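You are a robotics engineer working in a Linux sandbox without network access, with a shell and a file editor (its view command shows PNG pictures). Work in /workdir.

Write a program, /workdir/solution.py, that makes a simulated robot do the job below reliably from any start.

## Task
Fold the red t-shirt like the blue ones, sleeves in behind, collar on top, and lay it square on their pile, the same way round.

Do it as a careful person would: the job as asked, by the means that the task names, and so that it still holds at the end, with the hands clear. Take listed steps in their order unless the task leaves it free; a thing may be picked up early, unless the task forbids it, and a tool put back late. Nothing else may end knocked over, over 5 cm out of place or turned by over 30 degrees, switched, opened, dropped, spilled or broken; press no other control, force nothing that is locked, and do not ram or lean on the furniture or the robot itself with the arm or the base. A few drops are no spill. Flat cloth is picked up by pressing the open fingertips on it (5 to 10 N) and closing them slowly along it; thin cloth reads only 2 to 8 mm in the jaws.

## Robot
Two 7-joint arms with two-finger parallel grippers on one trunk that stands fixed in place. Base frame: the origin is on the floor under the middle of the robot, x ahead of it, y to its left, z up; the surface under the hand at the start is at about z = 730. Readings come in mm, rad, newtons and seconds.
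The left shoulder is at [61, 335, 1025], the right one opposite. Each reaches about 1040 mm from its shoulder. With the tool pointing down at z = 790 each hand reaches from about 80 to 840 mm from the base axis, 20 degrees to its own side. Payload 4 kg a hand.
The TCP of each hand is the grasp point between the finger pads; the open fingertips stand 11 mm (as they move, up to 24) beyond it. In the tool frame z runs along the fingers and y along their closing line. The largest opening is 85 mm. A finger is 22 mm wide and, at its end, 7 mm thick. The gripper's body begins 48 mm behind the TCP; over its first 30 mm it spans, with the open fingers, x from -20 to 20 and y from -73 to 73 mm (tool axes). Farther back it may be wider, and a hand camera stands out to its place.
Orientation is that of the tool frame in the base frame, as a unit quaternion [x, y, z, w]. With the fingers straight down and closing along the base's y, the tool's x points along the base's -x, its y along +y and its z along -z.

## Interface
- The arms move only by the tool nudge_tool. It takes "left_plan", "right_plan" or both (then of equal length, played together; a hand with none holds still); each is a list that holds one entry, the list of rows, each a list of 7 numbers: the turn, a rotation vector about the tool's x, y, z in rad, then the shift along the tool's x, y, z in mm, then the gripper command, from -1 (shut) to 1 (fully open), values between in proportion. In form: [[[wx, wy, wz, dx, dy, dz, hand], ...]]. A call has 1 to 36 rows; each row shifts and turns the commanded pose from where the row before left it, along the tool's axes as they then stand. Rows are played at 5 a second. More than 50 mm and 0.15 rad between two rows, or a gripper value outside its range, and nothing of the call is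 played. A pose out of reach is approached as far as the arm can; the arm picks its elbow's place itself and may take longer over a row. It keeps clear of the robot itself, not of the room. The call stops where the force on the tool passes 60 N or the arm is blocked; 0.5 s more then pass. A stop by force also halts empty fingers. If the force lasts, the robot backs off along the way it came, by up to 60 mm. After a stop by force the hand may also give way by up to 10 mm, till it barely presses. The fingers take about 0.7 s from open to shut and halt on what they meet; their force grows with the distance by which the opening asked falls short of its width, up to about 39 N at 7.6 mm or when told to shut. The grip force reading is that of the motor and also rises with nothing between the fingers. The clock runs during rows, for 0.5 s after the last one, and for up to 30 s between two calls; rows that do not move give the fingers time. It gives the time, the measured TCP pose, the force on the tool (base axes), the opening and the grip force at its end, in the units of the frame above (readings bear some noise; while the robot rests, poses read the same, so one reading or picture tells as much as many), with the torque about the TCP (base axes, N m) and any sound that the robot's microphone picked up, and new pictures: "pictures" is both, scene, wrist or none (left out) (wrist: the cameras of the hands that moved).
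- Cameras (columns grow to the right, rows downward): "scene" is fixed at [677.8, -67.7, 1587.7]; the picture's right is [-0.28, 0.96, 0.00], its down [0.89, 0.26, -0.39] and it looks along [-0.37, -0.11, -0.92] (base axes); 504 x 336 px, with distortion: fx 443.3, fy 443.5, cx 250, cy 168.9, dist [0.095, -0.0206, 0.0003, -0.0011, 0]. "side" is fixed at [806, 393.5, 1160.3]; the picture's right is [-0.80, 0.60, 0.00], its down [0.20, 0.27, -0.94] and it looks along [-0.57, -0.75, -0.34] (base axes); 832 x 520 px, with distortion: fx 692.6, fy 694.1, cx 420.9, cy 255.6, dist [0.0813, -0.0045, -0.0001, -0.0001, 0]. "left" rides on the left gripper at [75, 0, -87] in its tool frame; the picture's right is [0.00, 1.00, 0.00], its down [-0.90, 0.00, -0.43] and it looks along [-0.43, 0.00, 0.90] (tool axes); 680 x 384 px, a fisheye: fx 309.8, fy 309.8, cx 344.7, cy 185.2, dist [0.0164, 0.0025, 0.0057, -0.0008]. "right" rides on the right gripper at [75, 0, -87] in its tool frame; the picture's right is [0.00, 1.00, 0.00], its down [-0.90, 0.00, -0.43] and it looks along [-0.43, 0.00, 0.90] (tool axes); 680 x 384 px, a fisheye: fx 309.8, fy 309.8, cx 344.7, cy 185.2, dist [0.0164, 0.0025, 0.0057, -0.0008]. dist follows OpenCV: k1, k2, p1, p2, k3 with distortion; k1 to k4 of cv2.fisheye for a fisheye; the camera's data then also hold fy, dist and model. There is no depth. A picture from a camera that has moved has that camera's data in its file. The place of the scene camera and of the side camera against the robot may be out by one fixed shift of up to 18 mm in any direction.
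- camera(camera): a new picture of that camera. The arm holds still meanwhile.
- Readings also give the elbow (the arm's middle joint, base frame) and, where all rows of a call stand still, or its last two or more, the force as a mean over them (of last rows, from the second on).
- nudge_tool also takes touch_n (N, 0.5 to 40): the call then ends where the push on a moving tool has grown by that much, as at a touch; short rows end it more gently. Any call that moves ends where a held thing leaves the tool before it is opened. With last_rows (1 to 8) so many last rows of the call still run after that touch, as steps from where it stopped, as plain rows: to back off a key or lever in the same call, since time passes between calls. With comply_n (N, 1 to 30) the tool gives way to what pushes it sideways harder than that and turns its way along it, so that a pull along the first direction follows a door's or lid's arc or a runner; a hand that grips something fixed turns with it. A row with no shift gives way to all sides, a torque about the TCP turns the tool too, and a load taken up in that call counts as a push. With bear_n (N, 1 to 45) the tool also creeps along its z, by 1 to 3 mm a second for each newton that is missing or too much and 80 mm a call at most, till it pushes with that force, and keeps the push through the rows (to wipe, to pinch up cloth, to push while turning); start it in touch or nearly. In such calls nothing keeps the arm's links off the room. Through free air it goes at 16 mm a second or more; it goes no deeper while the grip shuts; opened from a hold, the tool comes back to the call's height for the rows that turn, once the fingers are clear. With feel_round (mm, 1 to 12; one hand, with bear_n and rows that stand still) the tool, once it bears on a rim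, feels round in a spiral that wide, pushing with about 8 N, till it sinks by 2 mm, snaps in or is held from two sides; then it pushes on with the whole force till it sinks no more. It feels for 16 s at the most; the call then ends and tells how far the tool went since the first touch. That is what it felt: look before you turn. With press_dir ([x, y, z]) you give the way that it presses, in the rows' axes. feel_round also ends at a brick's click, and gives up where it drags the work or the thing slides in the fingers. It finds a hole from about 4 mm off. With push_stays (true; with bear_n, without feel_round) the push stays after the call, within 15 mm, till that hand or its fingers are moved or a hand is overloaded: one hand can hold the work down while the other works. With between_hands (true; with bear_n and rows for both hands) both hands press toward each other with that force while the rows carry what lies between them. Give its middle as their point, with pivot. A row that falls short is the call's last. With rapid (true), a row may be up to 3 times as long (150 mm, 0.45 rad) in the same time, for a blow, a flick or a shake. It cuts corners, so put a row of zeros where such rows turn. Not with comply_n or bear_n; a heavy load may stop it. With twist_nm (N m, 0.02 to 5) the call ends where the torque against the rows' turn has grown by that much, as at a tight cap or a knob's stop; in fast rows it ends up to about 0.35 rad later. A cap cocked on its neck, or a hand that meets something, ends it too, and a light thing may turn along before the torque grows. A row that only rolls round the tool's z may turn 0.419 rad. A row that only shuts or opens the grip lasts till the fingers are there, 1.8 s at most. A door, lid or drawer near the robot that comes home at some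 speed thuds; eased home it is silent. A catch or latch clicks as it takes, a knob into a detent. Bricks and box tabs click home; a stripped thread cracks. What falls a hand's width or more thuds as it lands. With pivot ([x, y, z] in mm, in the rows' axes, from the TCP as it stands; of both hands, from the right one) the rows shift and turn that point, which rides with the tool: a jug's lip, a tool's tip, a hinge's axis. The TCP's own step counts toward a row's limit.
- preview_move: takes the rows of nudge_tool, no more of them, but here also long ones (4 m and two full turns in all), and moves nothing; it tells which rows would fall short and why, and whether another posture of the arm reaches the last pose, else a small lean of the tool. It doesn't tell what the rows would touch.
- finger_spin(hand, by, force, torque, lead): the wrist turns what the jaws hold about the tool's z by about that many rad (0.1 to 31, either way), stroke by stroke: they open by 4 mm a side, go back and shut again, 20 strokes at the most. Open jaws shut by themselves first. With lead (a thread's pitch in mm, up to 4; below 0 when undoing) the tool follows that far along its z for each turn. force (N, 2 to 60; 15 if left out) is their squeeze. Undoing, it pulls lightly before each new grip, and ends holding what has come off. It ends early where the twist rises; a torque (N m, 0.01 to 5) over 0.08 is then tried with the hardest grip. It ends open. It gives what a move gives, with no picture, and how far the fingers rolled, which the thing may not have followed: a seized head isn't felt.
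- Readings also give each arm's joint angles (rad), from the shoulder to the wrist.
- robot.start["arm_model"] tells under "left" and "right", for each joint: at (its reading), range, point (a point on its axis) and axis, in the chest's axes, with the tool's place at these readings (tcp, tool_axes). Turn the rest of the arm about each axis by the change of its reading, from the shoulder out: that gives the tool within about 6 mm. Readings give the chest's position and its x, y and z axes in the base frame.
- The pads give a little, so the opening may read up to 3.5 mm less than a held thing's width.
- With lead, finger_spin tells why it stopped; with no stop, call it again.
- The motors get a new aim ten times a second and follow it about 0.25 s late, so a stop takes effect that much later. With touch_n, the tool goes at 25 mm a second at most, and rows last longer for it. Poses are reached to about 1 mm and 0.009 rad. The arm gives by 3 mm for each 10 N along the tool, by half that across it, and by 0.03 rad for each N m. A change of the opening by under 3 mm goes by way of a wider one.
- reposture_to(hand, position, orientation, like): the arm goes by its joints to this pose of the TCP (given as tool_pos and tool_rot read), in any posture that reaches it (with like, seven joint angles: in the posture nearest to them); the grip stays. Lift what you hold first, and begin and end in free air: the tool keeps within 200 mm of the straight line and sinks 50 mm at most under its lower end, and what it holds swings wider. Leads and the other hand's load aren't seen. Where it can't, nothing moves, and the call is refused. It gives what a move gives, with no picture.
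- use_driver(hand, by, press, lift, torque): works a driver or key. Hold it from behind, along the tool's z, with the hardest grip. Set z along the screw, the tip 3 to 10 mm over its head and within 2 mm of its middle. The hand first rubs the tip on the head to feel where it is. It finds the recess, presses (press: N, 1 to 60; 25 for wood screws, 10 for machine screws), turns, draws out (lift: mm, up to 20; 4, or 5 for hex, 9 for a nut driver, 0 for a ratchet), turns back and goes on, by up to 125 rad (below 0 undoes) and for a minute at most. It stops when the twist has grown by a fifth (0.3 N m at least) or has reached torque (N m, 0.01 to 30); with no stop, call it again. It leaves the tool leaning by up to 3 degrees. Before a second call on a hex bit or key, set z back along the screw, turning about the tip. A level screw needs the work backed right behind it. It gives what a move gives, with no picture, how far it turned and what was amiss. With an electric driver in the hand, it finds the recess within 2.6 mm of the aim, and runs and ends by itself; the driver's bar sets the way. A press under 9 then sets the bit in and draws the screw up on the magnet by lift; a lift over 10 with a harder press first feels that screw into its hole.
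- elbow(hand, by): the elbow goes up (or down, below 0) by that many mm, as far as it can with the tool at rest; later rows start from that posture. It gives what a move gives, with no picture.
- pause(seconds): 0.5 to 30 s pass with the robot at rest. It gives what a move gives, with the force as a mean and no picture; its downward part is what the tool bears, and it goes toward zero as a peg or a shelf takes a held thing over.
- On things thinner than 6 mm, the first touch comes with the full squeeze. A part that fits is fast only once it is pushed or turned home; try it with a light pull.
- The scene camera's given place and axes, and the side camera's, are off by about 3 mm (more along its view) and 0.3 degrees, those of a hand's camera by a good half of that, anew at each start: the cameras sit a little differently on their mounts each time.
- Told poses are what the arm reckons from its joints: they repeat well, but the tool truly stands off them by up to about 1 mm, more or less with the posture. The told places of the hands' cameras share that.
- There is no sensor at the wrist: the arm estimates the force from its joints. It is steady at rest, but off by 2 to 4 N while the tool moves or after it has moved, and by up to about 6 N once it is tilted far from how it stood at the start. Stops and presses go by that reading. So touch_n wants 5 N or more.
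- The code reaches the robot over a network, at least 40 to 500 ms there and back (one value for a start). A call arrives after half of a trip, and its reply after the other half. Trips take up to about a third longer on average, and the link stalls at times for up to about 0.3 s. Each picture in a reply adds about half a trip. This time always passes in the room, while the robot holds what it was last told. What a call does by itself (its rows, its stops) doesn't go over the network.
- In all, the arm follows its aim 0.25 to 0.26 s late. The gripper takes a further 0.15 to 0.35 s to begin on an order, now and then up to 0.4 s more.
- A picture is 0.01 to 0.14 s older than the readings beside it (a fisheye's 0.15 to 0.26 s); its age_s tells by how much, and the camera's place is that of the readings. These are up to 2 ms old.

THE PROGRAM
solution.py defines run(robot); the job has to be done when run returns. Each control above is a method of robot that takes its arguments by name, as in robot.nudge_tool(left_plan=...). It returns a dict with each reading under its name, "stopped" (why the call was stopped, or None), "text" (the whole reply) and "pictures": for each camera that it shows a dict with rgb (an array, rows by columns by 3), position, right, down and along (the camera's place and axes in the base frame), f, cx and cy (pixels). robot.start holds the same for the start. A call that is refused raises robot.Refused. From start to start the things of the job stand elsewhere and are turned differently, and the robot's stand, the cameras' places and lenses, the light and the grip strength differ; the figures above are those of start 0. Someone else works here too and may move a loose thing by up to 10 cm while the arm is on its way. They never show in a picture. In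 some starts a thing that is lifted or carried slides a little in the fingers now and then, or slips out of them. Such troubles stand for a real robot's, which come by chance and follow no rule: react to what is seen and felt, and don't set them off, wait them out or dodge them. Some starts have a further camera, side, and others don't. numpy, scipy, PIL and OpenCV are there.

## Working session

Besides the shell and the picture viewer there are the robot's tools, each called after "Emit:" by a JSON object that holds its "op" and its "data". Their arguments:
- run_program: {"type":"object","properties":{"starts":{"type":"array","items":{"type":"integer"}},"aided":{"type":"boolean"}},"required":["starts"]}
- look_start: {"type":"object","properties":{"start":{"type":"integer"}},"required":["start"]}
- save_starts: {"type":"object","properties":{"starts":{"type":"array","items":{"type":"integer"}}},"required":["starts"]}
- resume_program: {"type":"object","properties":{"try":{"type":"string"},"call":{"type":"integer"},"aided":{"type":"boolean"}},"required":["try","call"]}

Start 0 reads:
time: 0.0
left_tool_pos: [450.0, 95.6, 1054.0]
left_tool_rot: [0.0, 1.0, 0.0, 0.0]
left_ft_force: [0.0, 0.0, 0.0]
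left_wrist_torque: [0.0, 0.0, 0.0]
left_opening: 85.3
left_grip_force: 0.0
left_joint angles: [0.257, 0.387, -0.426, 1.386, 0.159, 1.401, 2.461]
left_elbow: [212.9, 295.9, 1415.0]
right_tool_pos: [450.2, -385.6, 1047.6]
right_tool_rot: [-0.001, 1.0, 0.0, 0.001]
right_ft_force: [0.0, 0.0, 0.0]
right_wrist_torque: [0.0, 0.0, 0.0]
right_opening: 85.3
right_grip_force: 0.0
right_joint angles: [0.716, 0.344, 1.183, 1.637, -0.325, 1.379, -2.63]
right_elbow: [177.9, -240.1, 1419.0]
chest position: [0.0, 0.0, 1024.8]
chest axes: [[1.0, 0.0004, 0.0], [-0.0004, 1.0, 0.0], [0.0, 0.0, 1.0]]
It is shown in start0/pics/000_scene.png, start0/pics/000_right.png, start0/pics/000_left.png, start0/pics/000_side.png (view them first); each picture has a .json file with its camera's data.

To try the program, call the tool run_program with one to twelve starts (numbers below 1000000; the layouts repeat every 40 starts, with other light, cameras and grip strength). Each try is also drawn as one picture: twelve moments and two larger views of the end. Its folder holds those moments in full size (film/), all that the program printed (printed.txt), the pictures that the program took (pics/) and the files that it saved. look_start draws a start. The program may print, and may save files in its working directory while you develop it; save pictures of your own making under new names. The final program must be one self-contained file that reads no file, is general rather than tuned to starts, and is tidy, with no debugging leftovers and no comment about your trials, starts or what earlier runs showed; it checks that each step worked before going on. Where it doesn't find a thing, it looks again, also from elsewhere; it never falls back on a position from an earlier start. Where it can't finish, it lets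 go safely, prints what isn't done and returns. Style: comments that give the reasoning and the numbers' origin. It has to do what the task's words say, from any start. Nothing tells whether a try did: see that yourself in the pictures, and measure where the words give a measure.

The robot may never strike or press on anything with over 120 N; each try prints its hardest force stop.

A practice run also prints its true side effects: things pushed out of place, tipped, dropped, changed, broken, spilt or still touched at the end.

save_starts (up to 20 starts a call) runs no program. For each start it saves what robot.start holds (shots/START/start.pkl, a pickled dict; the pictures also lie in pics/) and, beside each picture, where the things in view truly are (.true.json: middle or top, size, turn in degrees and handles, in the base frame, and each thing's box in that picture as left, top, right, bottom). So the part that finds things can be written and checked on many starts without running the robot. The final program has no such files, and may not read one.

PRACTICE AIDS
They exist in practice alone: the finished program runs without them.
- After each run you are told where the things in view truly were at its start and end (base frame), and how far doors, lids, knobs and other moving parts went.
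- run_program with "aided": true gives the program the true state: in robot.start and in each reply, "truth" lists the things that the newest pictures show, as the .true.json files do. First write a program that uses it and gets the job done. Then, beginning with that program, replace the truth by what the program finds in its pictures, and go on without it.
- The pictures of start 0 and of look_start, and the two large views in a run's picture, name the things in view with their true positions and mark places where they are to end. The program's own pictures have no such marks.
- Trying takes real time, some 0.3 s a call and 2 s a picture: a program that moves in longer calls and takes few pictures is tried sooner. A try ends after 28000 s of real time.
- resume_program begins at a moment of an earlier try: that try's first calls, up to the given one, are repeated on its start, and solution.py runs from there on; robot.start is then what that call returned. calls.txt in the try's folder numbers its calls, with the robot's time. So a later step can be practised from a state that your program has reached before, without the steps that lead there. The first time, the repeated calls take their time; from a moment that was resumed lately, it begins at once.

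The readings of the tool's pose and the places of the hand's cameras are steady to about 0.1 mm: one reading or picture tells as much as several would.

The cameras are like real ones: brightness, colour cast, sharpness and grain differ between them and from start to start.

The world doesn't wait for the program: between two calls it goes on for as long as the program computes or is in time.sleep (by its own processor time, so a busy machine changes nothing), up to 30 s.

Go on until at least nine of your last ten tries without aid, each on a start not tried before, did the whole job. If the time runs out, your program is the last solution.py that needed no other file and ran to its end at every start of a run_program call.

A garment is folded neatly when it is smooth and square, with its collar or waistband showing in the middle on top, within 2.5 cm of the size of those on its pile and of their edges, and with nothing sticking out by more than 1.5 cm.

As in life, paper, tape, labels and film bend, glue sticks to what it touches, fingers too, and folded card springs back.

```bash
cd /workdir; ls -laR . | head -50; cat start0/pics/*.json; nproc; free -g; python3 -c "import cv2, numpy, scipy; print(cv2.__version__, numpy.__version__, scipy.__version__)"
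```

```text
.:
total 16
drwxr-xr-x  4 agent agent 4096 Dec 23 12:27 .
drwxr-xr-x 22 root  root  4096 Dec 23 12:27 ..
drwxr-xr-x  2 agent agent 4096 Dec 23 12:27 pics
drwxr-xr-x  3 agent agent 4096 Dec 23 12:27 start0

./pics:
total 8
drwxr-xr-x 2 agent agent 4096 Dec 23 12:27 .
drwxr-xr-x 4 agent agent 4096 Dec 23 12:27 ..

./start0:
total 12
drwxr-xr-x 3 agent agent 4096 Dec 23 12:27 .
drwxr-xr-x 4 agent agent 4096 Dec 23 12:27 ..
drwxr-xr-x 2 agent agent 4096 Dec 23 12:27 pics

./start0/pics:
total 1540
drwxr-xr-x 2 agent agent   4096 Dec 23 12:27 .
drwxr-xr-x 3 agent agent   4096 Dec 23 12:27 ..
-rw-r--r-- 1 agent agent    268 Jan  1  1970 000_left.json
-rw-r--r-- 1 agent agent 391148 Jan  1  1970 000_left.png
-rw-r--r-- 1 agent agent    272 Jan  1  1970 000_right.json
-rw-r--r-- 1 agent agent 334650 Jan  1  1970 000_right.png
-rw-r--r-- 1 agent agent    272 Jan  1  1970 000_scene.json
-rw-r--r-- 1 agent agent 254579 Jan  1  1970 000_scene.png
-rw-r--r-- 1 agent agent    276 Jan  1  1970 000_side.json
-rw-r--r-- 1 agent agent 563857 Jan  1  1970 000_side.png
{"position": [374.9, 95.3, 1140.9], "right": [-0.0016, 1.0, -0.0016], "down": [0.903, 0.0021, 0.4296], "along": [0.4296, -0.0008, -0.903], "f": 309.8, "cx": 344.7, "cy": 185.2, "fy": 309.8, "dist": [0.0164, 0.0025, 0.0057, -0.0008], "model": "fisheye", "age_s": 0.191}{"position": [374.9, -385.7, 1134.5], "right": [-0.0021, 1.0, -0.0016], "down": [0.9025, 0.0027, 0.4307], "along": [0.4307, -0.0005, -0.9025], "f": 309.8, "cx": 344.7, "cy": 185.2, "fy": 309.8, "dist": [0.0164, 0.0025, 0.0057, -0.0008], "model": "fisheye", "age_s": 0.223}{"position": [677.8, -67.7, 1587.7], "right": [-0.2767, 0.961, 0.0], "down": [0.8856, 0.255, -0.3881], "along": [-0.3729, -0.1074, -0.9216], "f": 443.3, "cx": 250.0, "cy": 168.9, "fy":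 443.5, "dist": [0.095, -0.0206, 0.0003, -0.0011, 0], "model": "radial", "age_s": 0.107}{"position": [806.0, 393.5, 1160.3], "right": [-0.7982, 0.6024, 0.0], "down": [0.2031, 0.2692, -0.9414], "along": [-0.5671, -0.7515, -0.3372], "f": 692.6, "cx": 420.9, "cy": 255.6, "fy": 694.1, "dist": [0.0813, -0.0045, -0.0001, -0.0001, 0], "model": "radial", "age_s": 0.119}2
               total        used        free      shared  buff/cache   available
Mem:               3           0           3           0           0           3
Swap:              0           0           0
4.12.0 2.3.5 1.16.1
```

View /workdir/start0/pics/000_scene.png

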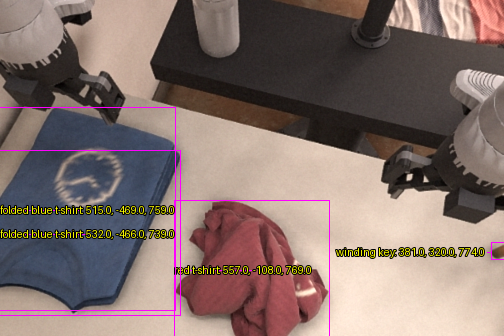

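View /workdir/start0/pics/000_right.png

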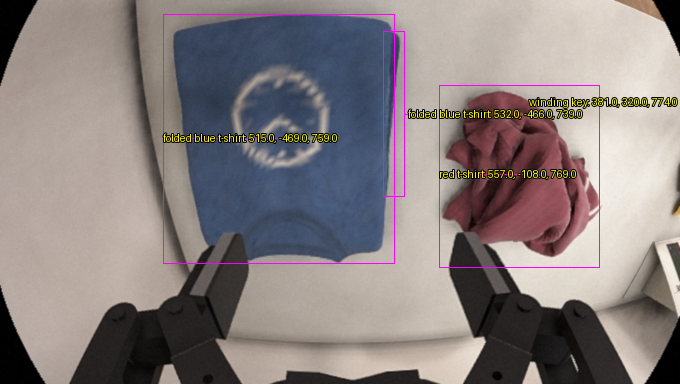

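View /workdir/start0/pics/000_left.png

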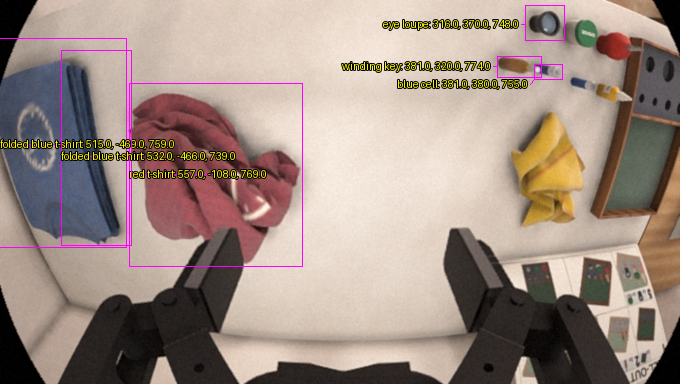

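View /workdir/start0/pics/000_side.png

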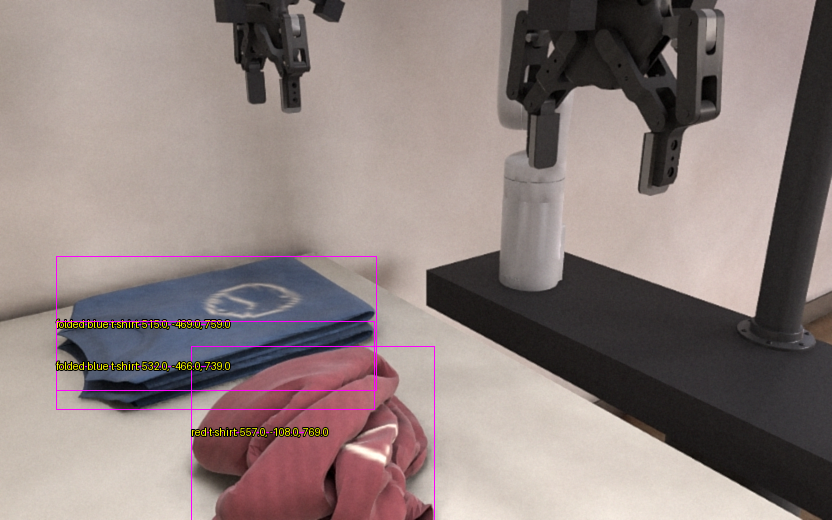

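Emit:
{"op": "save_starts", "data": {"starts": [0,1,2,3,4,5,6,7,8,9,10,11,12,13,14,15,16,17,18,19]}}

```text
shots/0: start.pkl, pics/000_scene.true.json, pics/000_right.true.json, pics/000_left.true.json, pics/000_side.true.json
shots/1: start.pkl, pics/000_scene.true.json, pics/000_right.true.json, pics/000_left.true.json, pics/000_side.true.json
shots/2: start.pkl, pics/000_scene.true.json, pics/000_right.true.json, pics/000_left.true.json, pics/000_side.true.json
shots/3: start.pkl, pics/000_scene.true.json, pics/000_right.true.json, pics/000_left.true.json, pics/000_side.true.json
shots/4: start.pkl, pics/000_scene.true.json, pics/000_right.true.json, pics/000_left.true.json, pics/000_side.true.json
shots/5: start.pkl, pics/000_scene.true.json, pics/000_right.true.json, pics/000_left.true.json, pics/000_side.true.json
shots/6: start.pkl, pics/000_scene.true.json, pics/000_right.true.json, pics/000_left.true.json, pics/000_side.true.json
shots/7: start.pkl, pics/000_scene.true.json, pics/000_right.true.json, pics/000_left.true.json, pics/000_side.true.json
shots/8: start.pkl, pics/000_scene.true.json, pics/000_right.true.json, pics/000_left.true.json, pics/000_side.true.json
shots/9: start.pkl, pics/000_scene.true.json, pics/000_right.true.json, pics/000_left.true.json, pics/000_side.true.json
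shots/10: start.pkl, pics/000_scene.true.json, pics/000_right.true.json, pics/000_left.true.json, pics/000_side.true.json
shots/11: start.pkl, pics/000_scene.true.json, pics/000_right.true.json, pics/000_left.true.json, pics/000_side.true.json
shots/12: start.pkl, pics/000_scene.true.json, pics/000_right.true.json, pics/000_left.true.json, pics/000_side.true.json
shots/13: start.pkl, pics/000_scene.true.json, pics/000_right.true.json, pics/000_left.true.json, pics/000_side.true.json
shots/14: start.pkl, pics/000_scene.true.json, pics/000_right.true.json, pics/000_left.true.json, pics/000_side.true.json
shots/15: start.pkl, pics/000_scene.true.json, pics/000_right.true.json, pics/000_left.true.json, pics/000_side.true.json
shots/16: start.pkl, pics/000_scene.true.json, pics/000_right.true.json, pics/000_left.true.json, pics/000_side.true.json
shots/17: start.pkl, pics/000_scene.true.json, pics/000_right.true.json, pics/000_left.true.json, pics/000_side.true.json
shots/18: start.pkl, pics/000_scene.true.json, pics/000_right.true.json, pics/000_left.true.json, pics/000_side.true.json
shots/19: start.pkl, pics/000_scene.true.json, pics/000_right.true.json, pics/000_left.true.json, pics/000_side.true.json
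```

Emit:
{"op": "look_start", "data": {"start": 1}}

```text
time: 0.0
left_tool_pos: [534.7, 96.0, 1020.9]
left_tool_rot: [0.001, 1.0, 0.001, -0.001]
left_ft_force: [0.0, 0.0, 0.0]
left_wrist_torque: [0.0, 0.0, 0.0]
left_opening: 85.1
left_grip_force: 0.1
left_joint angles: [0.169, 0.611, -0.548, 1.175, 0.307, 1.436, 2.466]
left_elbow: [296.0, 296.0, 1371.0]
right_tool_pos: [426.8, -336.4, 1065.4]
right_tool_rot: [0.0, 1.0, 0.0, 0.0]
right_ft_force: [0.0, 0.0, 0.0]
right_wrist_torque: [0.0, 0.0, 0.0]
right_opening: 85.1
right_grip_force: 0.0
right_joint angles: [2.098, -0.71, 1.34, 1.67, 0.691, 1.642, 2.374]
right_elbow: [205.1, -558.1, 1348.1]
chest position: [0.0, 0.1, 1024.6]
chest axes: [[1.0, 0.0004, 0.0], [-0.0004, 1.0, 0.0], [0.0, 0.0, 1.0]]
pictures: runs/002_start1/pics/000_scene.png, runs/002_start1/pics/000_right.png, runs/002_start1/pics/000_left.png, runs/002_start1/pics/000_side.png
```

Emit:
{"op": "save_starts", "data": {"starts": [20,21,22,23,24,25,26,27,28,29,30,31,32,33,34,35,36,37,38,39]}}

```text
shots/20: start.pkl, pics/000_scene.true.json, pics/000_right.true.json, pics/000_left.true.json, pics/000_side.true.json
shots/21: start.pkl, pics/000_scene.true.json, pics/000_right.true.json, pics/000_left.true.json, pics/000_side.true.json
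shots/22: start.pkl, pics/000_scene.true.json, pics/000_right.true.json, pics/000_left.true.json, pics/000_side.true.json
shots/23: start.pkl, pics/000_scene.true.json, pics/000_right.true.json, pics/000_left.true.json, pics/000_side.true.json
shots/24: start.pkl, pics/000_scene.true.json, pics/000_right.true.json, pics/000_left.true.json, pics/000_side.true.json
shots/25: start.pkl, pics/000_scene.true.json, pics/000_right.true.json, pics/000_left.true.json, pics/000_side.true.json
shots/26: start.pkl, pics/000_scene.true.json, pics/000_right.true.json, pics/000_left.true.json, pics/000_side.true.json
shots/27: start.pkl, pics/000_scene.true.json, pics/000_right.true.json, pics/000_left.true.json, pics/000_side.true.json
shots/28: start.pkl, pics/000_scene.true.json, pics/000_right.true.json, pics/000_left.true.json, pics/000_side.true.json
shots/29: start.pkl, pics/000_scene.true.json, pics/000_right.true.json, pics/000_left.true.json, pics/000_side.true.json
shots/30: start.pkl, pics/000_scene.true.json, pics/000_right.true.json, pics/000_left.true.json, pics/000_side.true.json
shots/31: start.pkl, pics/000_scene.true.json, pics/000_right.true.json, pics/000_left.true.json, pics/000_side.true.json
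shots/32: start.pkl, pics/000_scene.true.json, pics/000_right.true.json, pics/000_left.true.json, pics/000_side.true.json
shots/33: start.pkl, pics/000_scene.true.json, pics/000_right.true.json, pics/000_left.true.json, pics/000_side.true.json
shots/34: start.pkl, pics/000_scene.true.json, pics/000_right.true.json, pics/000_left.true.json, pics/000_side.true.json
shots/35: start.pkl, pics/000_scene.true.json, pics/000_right.true.json, pics/000_left.true.json, pics/000_side.true.json
shots/36: start.pkl, pics/000_scene.true.json, pics/000_right.true.json, pics/000_left.true.json, pics/000_side.true.json
shots/37: start.pkl, pics/000_scene.true.json, pics/000_right.true.json, pics/000_left.true.json, pics/000_side.true.json
shots/38: start.pkl, pics/000_scene.true.json, pics/000_right.true.json, pics/000_left.true.json, pics/000_side.true.json
shots/39: start.pkl, pics/000_scene.true.json, pics/000_right.true.json, pics/000_left.true.json, pics/000_side.true.json
```

```bash
cd /workdir; ls shots/0 shots/0/pics; cat shots/0/pics/000_right.true.json; echo; python3 -c "
import pickle
d=pickle.load(open('shots/0/start.pkl','rb'))
for k,v in d.items():
    if k=='pictures':
        for c,p in v.items(): print(c,{a:(b if a!='rgb' else b.shape) for a,b in p.items()})
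    else: print(k,v)
"; pip list 2>/dev/null; which gcc g++ cc clang; lscpu | head -40
```

```text
shots/0:
pics
start.pkl

shots/0/pics:
000_left.json
000_left.png
000_left.true.json
000_right.json
000_right.png
000_right.true.json
000_scene.json
000_scene.png
000_scene.true.json
000_side.json
000_side.png
000_side.true.json
{"time_s": 0.0, "things": [{"name": "red t-shirt", "centre": [557.0, -108.0, 769.0], "corners": [[434.0, -212.0, 740.0], [621.0, -236.0, 735.0], [670.0, -50.0, 776.0], [541.0, 34.0, 733.0]], "top_z": 842.0, "own_corners": [[518.0, -235.0, 732.0], [540.0, -155.0, 732.0], [626.0, -119.0, 731.0], [439.0, -193.0, 731.0]], "lies_open": 0.14, "neck": [562.0, 13.0, 732.0], "box": [439, 85, 599, 267]}, {"name": "folded blue t-shirt", "centre": [515.0, -469.0, 759.0], "size": [286.0, 372.0, 20.0], "yaw": -91.0, "tilt": 0, "foot_top_z": [750.0, 769.0], "box": [163, 14, 394, 263]}, {"name": "folded blue t-shirt", "centre": [532.0, -466.0, 739.0], "size": [286.0, 372.0, 20.0], "yaw": -93.0, "tilt": 0, "foot_top_z": [726.0, 752.0], "box": [383, 31, 404, 196]}, {"name": "winding key", "centre": [381.0, 320.0, 774.0], "size": [19.0, 19.0, 88.0], "yaw": -90.0, "tilt": 0, "foot_top_z": [730.0, 818.0], "box": [685, 97, 704, 113]}, {"name": "blue cell", "centre": [381.0, 380.0, 755.0], "size": [14.0, 14.0, 50.0], "yaw": -90.0, "tilt": 0, "foot_top_z": [730.0, 780.0]}, {"name": "eye loupe", "centre": [316.0, 370.0, 748.0], "size": [35.0, 35.0, 36.0], "yaw": -90.0, "tilt": 0, "foot_top_z": [730.0, 766.0]}]}
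stopped None
text time: 0.0
left_tool_pos: [450.0, 95.6, 1054.0]
left_tool_rot: [0.0, 1.0, 0.0, 0.0]
left_ft_force: [0.0, 0.0, 0.0]
left_wrist_torque: [0.0, 0.0, 0.0]
left_opening: 85.3
left_grip_force: 0.0
left_joint angles: [0.257, 0.387, -0.426, 1.386, 0.159, 1.401, 2.461]
left_elbow: [212.9, 295.9, 1415.0]
right_tool_pos: [450.2, -385.6, 1047.6]
right_tool_rot: [-0.001, 1.0, 0.0, 0.001]
right_ft_force: [0.0, 0.0, 0.0]
right_wrist_torque: [0.0, 0.0, 0.0]
right_opening: 85.3
right_grip_force: 0.0
right_joint angles: [0.716, 0.344, 1.183, 1.637, -0.325, 1.379, -2.63]
right_elbow: [177.9, -240.1, 1419.0]
chest position: [0.0, 0.0, 1024.8]
chest axes: [[1.0, 0.0004, 0.0], [-0.0004, 1.0, 0.0], [0.0, 0.0, 1.0]]
time 0.0
left_tool_pos [450.0, 95.6, 1054.0]
left_tool_rot [0.0, 1.0, 0.0, 0.0]
left_ft_force [0.0, 0.0, 0.0]
left_wrist_torque [0.0, 0.0, 0.0]
left_opening 85.3
left_grip_force 0.0
left_joint angles [0.257, 0.387, -0.426, 1.386, 0.159, 1.401, 2.461]
left_elbow [212.9, 295.9, 1415.0]
right_tool_pos [450.2, -385.6, 1047.6]
right_tool_rot [-0.001, 1.0, 0.0, 0.001]
right_ft_force [0.0, 0.0, 0.0]
right_wrist_torque [0.0, 0.0, 0.0]
right_opening 85.3
right_grip_force 0.0
right_joint angles [0.716, 0.344, 1.183, 1.637, -0.325, 1.379, -2.63]
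right_elbow [177.9, -240.1, 1419.0]
chest position [0.0, 0.0, 1024.8]
chest axes [[1.0, 0.0004, 0.0], [-0.0004, 1.0, 0.0], [0.0, 0.0, 1.0]]
scene {'position': array([ 677.8,  -67.7, 1587.7]), 'right': array([-0.2767,  0.961 ,  0.    ]), 'down': array([ 0.8856,  0.255 , -0.3881]), 'along': array([-0.3729, -0.1074, -0.9216]), 'f': 443.3, 'cx': 250.0, 'cy': 168.9, 'fy': 443.5, 'dist': array([ 0.095 , -0.0206,  0.0003, -0.0011,  0.    ]), 'model': 'radial', 'age_s': 0.107, 'rgb': (336, 504, 3)}
right {'position': array([ 374.9, -385.7, 1134.5]), 'right': array([-0.0021,  1.    , -0.0016]), 'down': array([0.9025, 0.0027, 0.4307]), 'along': array([ 4.307e-01, -5.000e-04, -9.025e-01]), 'f': 309.8, 'cx': 344.7, 'cy': 185.2, 'fy': 309.8, 'dist': array([ 0.0164,  0.0025,  0.0057, -0.0008]), 'model': 'fisheye', 'age_s': 0.223, 'rgb': (384, 680, 3)}
left {'position': array([ 374.9,   95.3, 1140.9]), 'right': array([-0.0016,  1.    , -0.0016]), 'down': array([0.903 , 0.0021, 0.4296]), 'along': array([ 4.296e-01, -8.000e-04, -9.030e-01]), 'f': 309.8, 'cx': 344.7, 'cy': 185.2, 'fy': 309.8, 'dist': array([ 0.0164,  0.0025,  0.0057, -0.0008]), 'model': 'fisheye', 'age_s': 0.191, 'rgb': (384, 680, 3)}
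side {'position': array([ 806. ,  393.5, 1160.3]), 'right': array([-0.7982,  0.6024,  0.    ]), 'down': array([ 0.2031,  0.2692, -0.9414]), 'along': array([-0.5671, -0.7515, -0.3372]), 'f': 692.6, 'cx': 420.9, 'cy': 255.6, 'fy': 694.1, 'dist': array([ 0.0813, -0.0045, -0.0001, -0.0001,  0.    ]), 'model': 'radial', 'age_s': 0.119, 'rgb': (520, 832, 3)}
arm_model {'left': {'at': [0.25587, 0.38781, -0.42621, 1.38597, 0.15865, 1.40132, 2.46039], 'range': [[-3.05433, 3.05433], [-2.19911, 2.19911], [-3.05433, 3.05433], [0.03491, 2.53073], [-3.05433, 3.05433], [-2.04204, 2.04204], [-3.05433, 3.05433]], 'point': [[60.0, 330.0, -128.4], [61.4, 335.2, 0.0], [139.9, 321.2, 194.8], [213.1, 296.1, 390.5], [368.9, 161.8, 356.4], [449.9, 95.9, 338.6], [449.8, 95.6, 171.2]], 'axis': [[0.0, 0.0, -1.0], [0.2531, 0.9674, 0.0], [0.3658, -0.0957, 0.9257], [0.6007, 0.784, -0.1564], [0.766, -0.6205, -0.1682], [0.6294, 0.7771, -0.0006], [0.0, -0.0008, -1.0]], 'slides': [False, False, False, False, False, False, False], 'tcp': [449.8, 95.5, 29.1], 'tool_axes': [[-1.0, -0.0004, 0.0], [-0.0004, 1.0, -0.0008], [0.0, -0.0008, -1.0]]}, 'right': {'at': [0.71489, 0.34453, 1.18403, 1.63747, -0.32411, 1.37829, -2.62951], 'range': [[-3.05433, 3.05433], [-2.19911, 2.19911], [-3.05433, 3.05433], [0.03491, 2.53073], [-3.05433, 3.05433], [-2.04204, 2.04204], [-3.05433, 3.05433]], 'point': [[60.0, -330.0, -128.4], [63.5, -334.1, 0.0], [121.4, -292.3, 198.0], [177.6, -240.3, 394.0], [358.7, -334.9, 352.5], [449.5, -385.7, 332.4], [449.8, -385.7, 164.9]], 'axis': [[0.0, 0.0, 1.0], [-0.6555, 0.7552, 0.0], [-0.255, -0.2214, -0.9413], [0.411, 0.8563, -0.3128], [-0.8563, 0.4804, 0.1899], [0.4892, 0.8722, -0.0001], [-0.0012, 0.0008, 1.0]], 'slides': [False, False, False, False, False, False, False], 'tcp': [450.0, -385.8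, 22.9], 'tool_axes': [[-1.0, -0.0008, -0.0012], [-0.0008, 1.0, -0.0008], [0.0012, -0.0008, -1.0]]}}which: no gcc in (/usr/local/sbin:/usr/local/bin:/usr/sbin:/usr/bin:/sbin:/bin)
which: no g++ in (/usr/local/sbin:/usr/local/bin:/usr/sbin:/usr/bin:/sbin:/bin)
which: no cc in (/usr/local/sbin:/usr/local/bin:/usr/sbin:/usr/bin:/sbin:/bin)
which: no clang in (/usr/local/sbin:/usr/local/bin:/usr/sbin:/usr/bin:/sbin:/bin)
bash: lscpu: command not found
```

View /workdir/tmp/a.png

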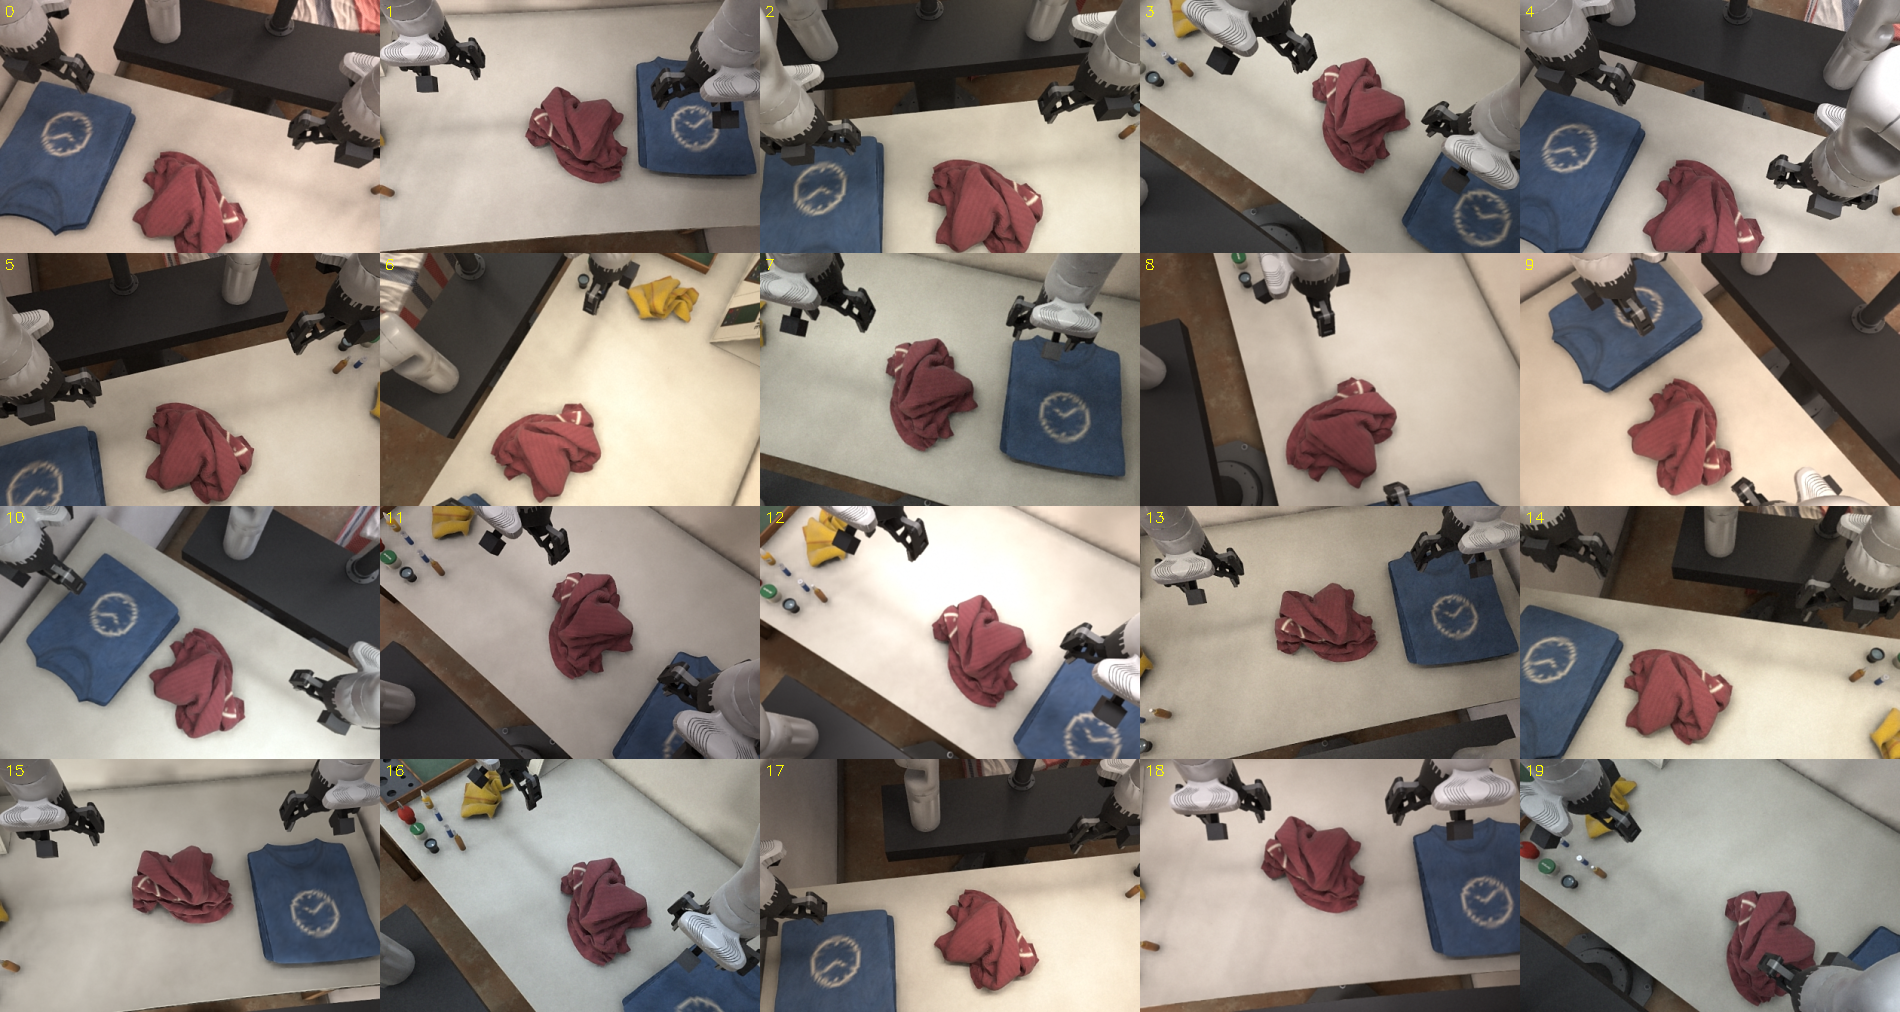

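View /workdir/tmp/b.png

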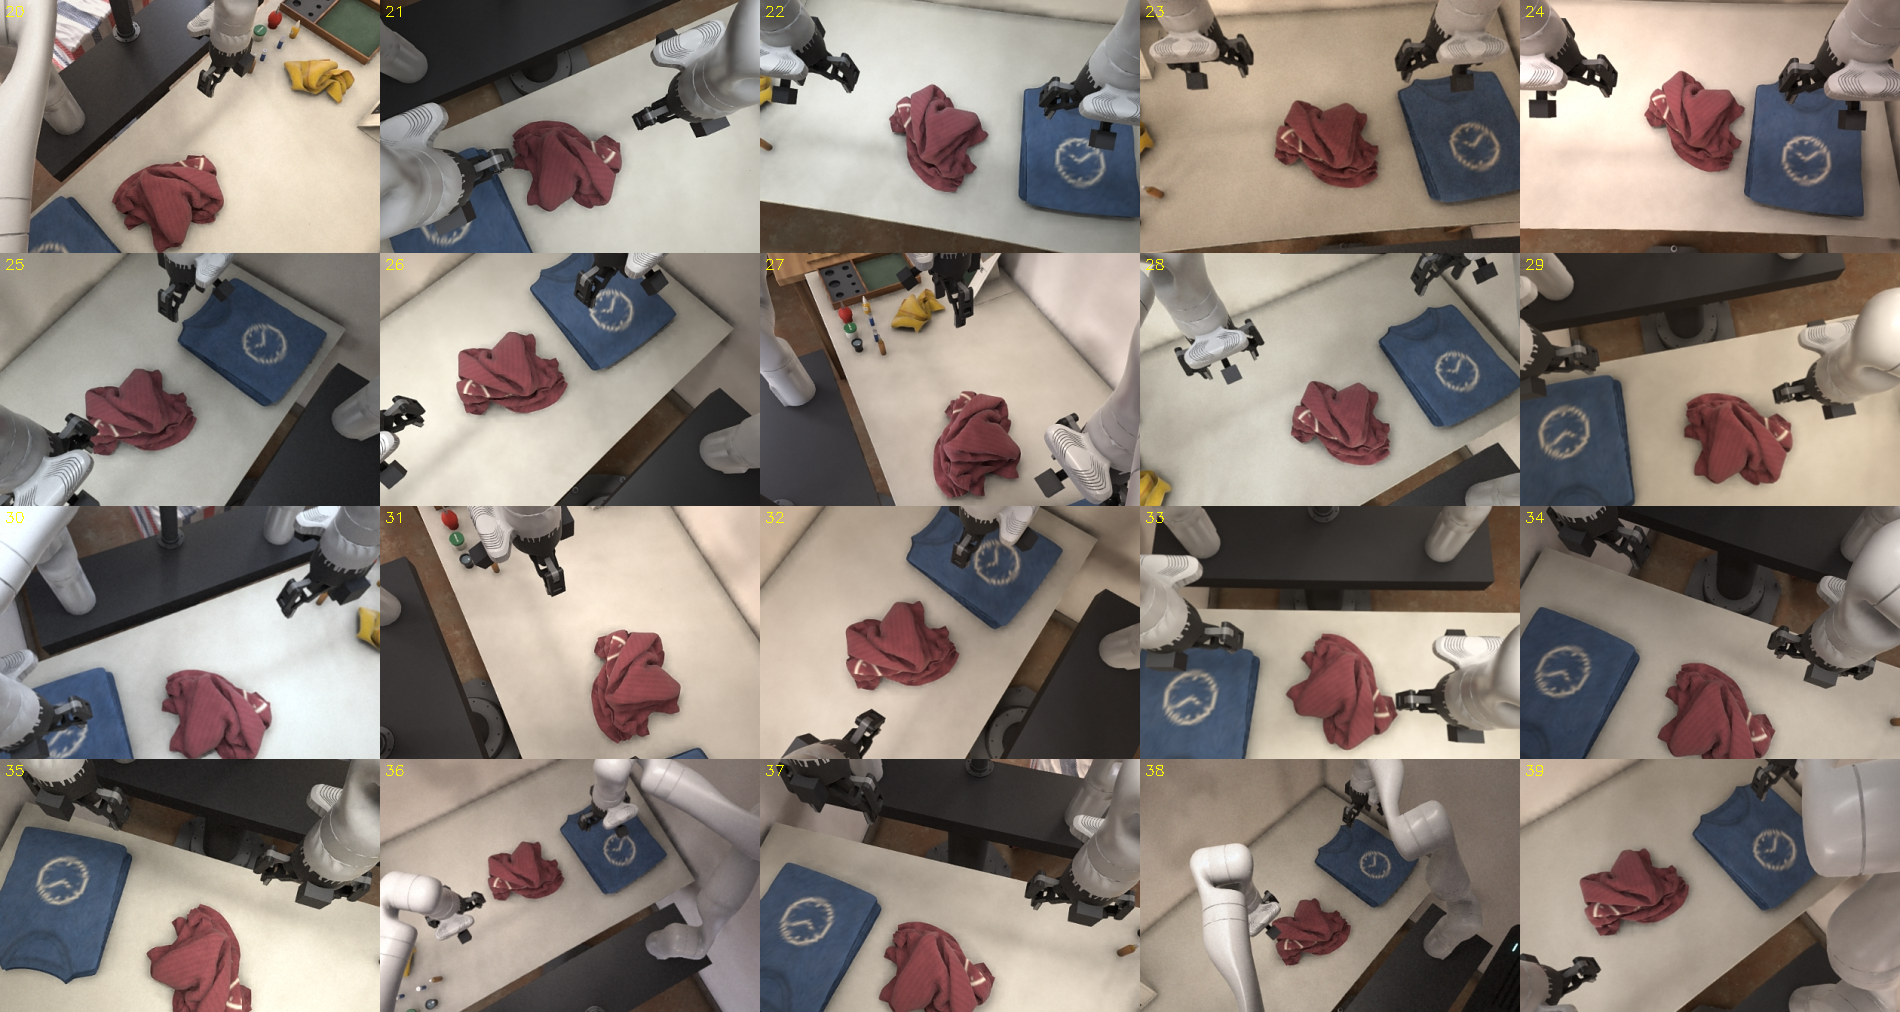

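```bash
cd /workdir; python3 - <<'E'
import sys; sys.path.insert(0,'tmp')
from mont import *
import numpy as np
ids=[1,6,14,19,34,36]
fs=[];lb=[]
for i in ids:
    for c in ['right','left','side']:
        fs.append(f'shots/{i}/pics/000_{c}.png'); lb.append(f'{i} {c}')
mont(fs,3,620,'tmp/a.png',lb)
for i in range(40):
    d=pickle.load(open(f'shots/{i}/start.pkl','rb'))
    for c in d['pictures']:
        t=[t for t in json.load(open(f'shots/{i}/pics/000_{c}.true.json'))['things'] if 'red t' in t['name']]
        if t: 
            t=t[0]; c0=np.array(t['centre']); n=np.array(t['neck'])-c0
            print(i,t['centre'],'neckdir',round(np.degrees(np.arctan2(n[1],n[0]))),round(np.hypot(*n[:2])),t['top_z'],(np.array(t['own_corners'])-c0)[:,:2].tolist(), d['left_tool_pos'],d['right_tool_pos'], d['pictures']['left']['rgb'].shape, d['pictures']['left']['f']);break
E
```

```text
0 [557.0, -108.0, 769.0] neckdir 88 121 842.0 [[-39.0, -127.0], [-17.0, -47.0], [69.0, -11.0], [-118.0, -85.0]] [450.0, 95.6, 1054.0] [450.2, -385.6, 1047.6] (384, 680, 3) 309.8
1 [510.0, -159.0, 769.0] neckdir 82 121 842.0 [[-52.0, -122.0], [-22.0, -45.0], [67.0, -17.0], [-127.0, -71.0]] [534.7, 96.0, 1020.9] [426.8, -336.4, 1065.4] (384, 680, 3) 309.8
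2 [582.0, 78.0, 769.0] neckdir 89 121 842.0 [[-37.0, -128.0], [-16.0, -48.0], [69.0, -9.0], [-117.0, -87.0]] [498.2, 216.9, 1058.7] [494.7, -224.7, 1000.7] (384, 680, 3) 309.8
3 [546.0, -11.0, 769.0] neckdir 82 122 842.0 [[-51.0, -122.0], [-22.0, -45.0], [67.0, -16.0], [-126.0, -72.0]] [445.9, 113.3, 1101.1] [501.1, -210.3, 1027.7] (384, 680, 3) 309.8
4 [553.0, 100.0, 769.0] neckdir 87 122 842.0 [[-41.0, -126.0], [-18.0, -46.0], [68.0, -11.0], [-119.0, -83.0]] [479.0, 256.1, 1008.2] [443.1, -121.1, 1062.3] (384, 680, 3) 309.8
5 [509.0, 85.0, 769.0] neckdir 72 121 842.0 [[-73.0, -110.0], [-30.0, -40.0], [63.0, -29.0], [-137.0, -48.0]] [444.9, 312.0, 1097.5] [438.7, -136.7, 1067.6] (384, 680, 3) 309.8
6 [424.0, -351.0, 769.0] neckdir 78 122 842.0 [[-60.0, -118.0], [-25.0, -43.0], [66.0, -21.0], [-131.0, -63.0]] [376.2, -18.3, 1002.9] [365.8, -565.3, 1085.7] (384, 680, 3) 309.8
7 [456.0, 30.0, 769.0] neckdir 58 121 842.0 [[-96.0, -91.0], [-38.0, -32.0], [55.0, -42.0], [-144.0, -15.0]] [428.7, 166.3, 1058.4] [507.3, -196.7, 1025.4] (384, 680, 3) 309.8
8 [501.0, 31.0, 769.0] neckdir 56 121 842.0 [[-99.0, -88.0], [-39.0, -31.0], [53.0, -44.0], [-145.0, -11.0]] [494.4, 224.9, 1028.8] [513.4, -178.5, 1011.3] (384, 680, 3) 309.8
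9 [543.0, -49.0, 769.0] neckdir 104 122 842.0 [[-2.0, -133.0], [-3.0, -50.0], [69.0, 9.0], [-90.0, -114.0]] [518.0, 166.3, 1033.1] [482.7, -250.0, 1051.7] (384, 680, 3) 309.8
10 [468.0, -209.0, 769.0] neckdir 81 122 842.0 [[-53.0, -121.0], [-22.0, -45.0], [67.0, -18.0], [-127.0, -70.0]] [376.2, -11.2, 1012.7] [450.9, -544.1, 1064.3] (384, 680, 3) 309.8
11 [536.0, 109.0, 769.0] neckdir 69 121 842.0 [[-76.0, -108.0], [-31.0, -39.0], [62.0, -31.0], [-138.0, -43.0]] [495.3, 221.9, 1058.6] [429.8, -163.5, 1097.2] (384, 680, 3) 309.8
12 [491.0, 78.0, 769.0] neckdir 88 122 842.0 [[-39.0, -126.0], [-17.0, -47.0], [69.0, -10.0], [-118.0, -84.0]] [465.4, 279.5, 1093.1] [442.1, -123.8, 1097.6] (384, 680, 3) 309.8
13 [494.0, -59.0, 769.0] neckdir 101 121 842.0 [[-7.0, -132.0], [-5.0, -50.0], [69.0, 7.0], [-94.0, -110.0]] [518.8, 163.1, 1001.3] [453.8, -299.1, 1042.7] (384, 680, 3) 309.8
14 [549.0, -368.0, 769.0] neckdir 100 121 842.0 [[-9.0, -132.0], [-6.0, -50.0], [69.0, 6.0], [-95.0, -109.0]] [451.6, -86.0, 1065.7] [425.0, -549.5, 1067.7] (384, 680, 3) 309.8
15 [513.0, 42.0, 769.0] neckdir 103 121 842.0 [[-2.0, -133.0], [-3.0, -50.0], [69.0, 9.0], [-90.0, -114.0]] [482.6, 249.5, 1044.4] [489.3, -236.9, 1021.7] (384, 680, 3) 309.8
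16 [553.0, 98.0, 769.0] neckdir 91 121 842.0 [[-32.0, -128.0], [-15.0, -48.0], [69.0, -6.0], [-113.0, -91.0]] [513.3, 359.9, 1006.6] [526.8, -133.0, 1024.2] (384, 680, 3) 309.8
17 [474.0, -204.0, 769.0] neckdir 56 121 842.0 [[-99.0, -88.0], [-39.0, -31.0], [53.0, -44.0], [-145.0, -11.0]] [376.3, 3.2, 1044.3] [460.4, -595.1, 1030.1] (384, 680, 3) 309.8
18 [515.0, 65.0, 769.0] neckdir 82 121 842.0 [[-52.0, -122.0], [-22.0, -45.0], [67.0, -17.0], [-127.0, -72.0]] [503.9, 203.1, 1021.0] [441.3, -129.2, 1085.4] (384, 680, 3) 309.8
19 [489.0, -435.0, 769.0] neckdir 70 121 842.0 [[-77.0, -108.0], [-31.0, -39.0], [62.0, -31.0], [-139.0, -43.0]] [454.4, -68.6, 1085.7] [408.4, -476.4, 1102.8] (384, 680, 3) 309.8
20 [439.0, -281.0, 769.0] neckdir 91 121 842.0 [[-31.0, -129.0], [-14.0, -48.0], [69.0, -6.0], [-113.0, -92.0]] [373.9, -44.9, 979.1] [525.5, -545.6, 1024.8] (384, 680, 3) 309.8
21 [461.0, -60.0, 769.0] neckdir 81 121 842.0 [[-53.0, -122.0], [-23.0, -45.0], [67.0, -18.0], [-127.0, -71.0]] [440.2, 134.1, 1051.9] [415.3, -197.2, 1109.4] (384, 680, 3) 309.8
22 [538.0, 33.0, 769.0] neckdir 72 121 842.0 [[-73.0, -111.0], [-30.0, -41.0], [63.0, -29.0], [-137.0, -49.0]] [494.2, 226.0, 1044.3] [491.0, -233.8, 1068.6] (384, 680, 3) 309.8
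23 [434.0, 46.0, 769.0] neckdir 93 121 842.0 [[-25.0, -130.0], [-12.0, -49.0], [69.0, -3.0], [-108.0, -97.0]] [484.0, 247.5, 1030.5] [433.5, -151.3, 1053.4] (384, 680, 3) 309.8
24 [537.0, -109.0, 769.0] neckdir 77 121 842.0 [[-60.0, -118.0], [-25.0, -44.0], [66.0, -22.0], [-131.0, -63.0]] [453.5, 75.8, 1073.0] [434.4, -327.4, 1106.9] (384, 680, 3) 309.8
25 [516.0, -4.0, 769.0] neckdir 76 122 842.0 [[-64.0, -116.0], [-26.0, -42.0], [65.0, -24.0], [-133.0, -58.0]] [425.0, 175.1, 1104.3] [500.8, -211.4, 1023.8] (384, 680, 3) 309.8
26 [574.0, -70.0, 769.0] neckdir 82 121 842.0 [[-50.0, -123.0], [-22.0, -46.0], [67.0, -17.0], [-126.0, -74.0]] [516.9, 165.7, 1021.8] [462.3, -286.0, 1076.3] (384, 680, 3) 309.8
27 [448.0, -35.0, 769.0] neckdir 83 121 842.0 [[-50.0, -123.0], [-22.0, -46.0], [67.0, -17.0], [-125.0, -74.0]] [444.5, 116.4, 1104.1] [468.5, -275.7, 1074.3] (384, 680, 3) 309.8
28 [416.0, -115.0, 769.0] neckdir 71 122 842.0 [[-75.0, -109.0], [-31.0, -39.0], [62.0, -30.0], [-138.0, -46.0]] [538.2, 74.8, 1052.9] [499.6, -387.0, 1076.9] (384, 680, 3) 309.8
29 [569.0, 76.0, 769.0] neckdir 89 121 842.0 [[-37.0, -128.0], [-17.0, -48.0], [69.0, -10.0], [-117.0, -86.0]] [507.3, 195.0, 1022.9] [410.4, -207.2, 1102.5] (384, 680, 3) 309.8
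30 [519.0, -100.0, 769.0] neckdir 73 121 842.0 [[-69.0, -113.0], [-28.0, -41.0], [64.0, -27.0], [-135.0, -53.0]] [451.4, 85.3, 1081.2] [482.6, -400.7, 1031.9] (384, 680, 3) 309.8
31 [582.0, -132.0, 769.0] neckdir 92 122 842.0 [[-28.0, -129.0], [-13.0, -48.0], [69.0, -4.0], [-110.0, -94.0]] [451.1, 90.1, 1100.0] [438.5, -321.3, 1064.7] (384, 680, 3) 309.8
32 [544.0, -26.0, 769.0] neckdir 71 122 842.0 [[-74.0, -109.0], [-31.0, -39.0], [62.0, -29.0], [-138.0, -46.0]] [434.1, 152.4, 1092.6] [474.3, -266.0, 1020.8] (384, 680, 3) 309.8
33 [469.0, 57.0, 769.0] neckdir 63 122 842.0 [[-89.0, -98.0], [-36.0, -35.0], [57.0, -38.0], [-143.0, -26.0]] [506.1, 197.4, 1028.4] [424.0, -178.7, 1069.0] (384, 680, 3) 309.8
34 [633.0, 123.0, 769.0] neckdir 95 121 842.0 [[-23.0, -131.0], [-11.0, -49.0], [69.0, -2.0], [-107.0, -99.0]] [492.7, 229.9, 1023.8] [438.6, -139.0, 1066.8] (384, 680, 3) 309.8
35 [586.0, 65.0, 769.0] neckdir 62 121 842.0 [[-90.0, -98.0], [-36.0, -35.0], [57.0, -39.0], [-143.0, -26.0]] [431.8, 159.8, 1065.7] [418.4, -191.0, 1074.7] (384, 680, 3) 309.8
36 [537.0, -13.0, 769.0] neckdir 98 122 842.0 [[-16.0, -131.0], [-8.0, -49.0], [70.0, 3.0], [-101.0, -104.0]] [423.1, 179.7, 1062.5] [465.3, -282.4, 1103.6] (384, 680, 3) 309.8
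37 [609.0, 43.0, 769.0] neckdir 96 122 842.0 [[-20.0, -131.0], [-10.0, -49.0], [70.0, 0.0], [-105.0, -100.0]] [485.2, 245.1, 1039.2] [434.1, -152.3, 1107.5] (384, 680, 3) 309.8
38 [444.0, -58.0, 769.0] neckdir 93 122 842.0 [[-27.0, -129.0], [-13.0, -48.0], [69.0, -3.0], [-110.0, -94.0]] [450.8, 93.1, 1106.3] [498.6, -390.2, 1058.2] (384, 680, 3) 309.8
39 [579.0, -135.0, 769.0] neckdir 103 121 842.0 [[-3.0, -132.0], [-4.0, -50.0], [69.0, 9.0], [-90.0, -113.0]] [372.9, 47.6, 1044.6] [489.2, -528.4, 1016.6] (384, 680, 3) 309.8
```

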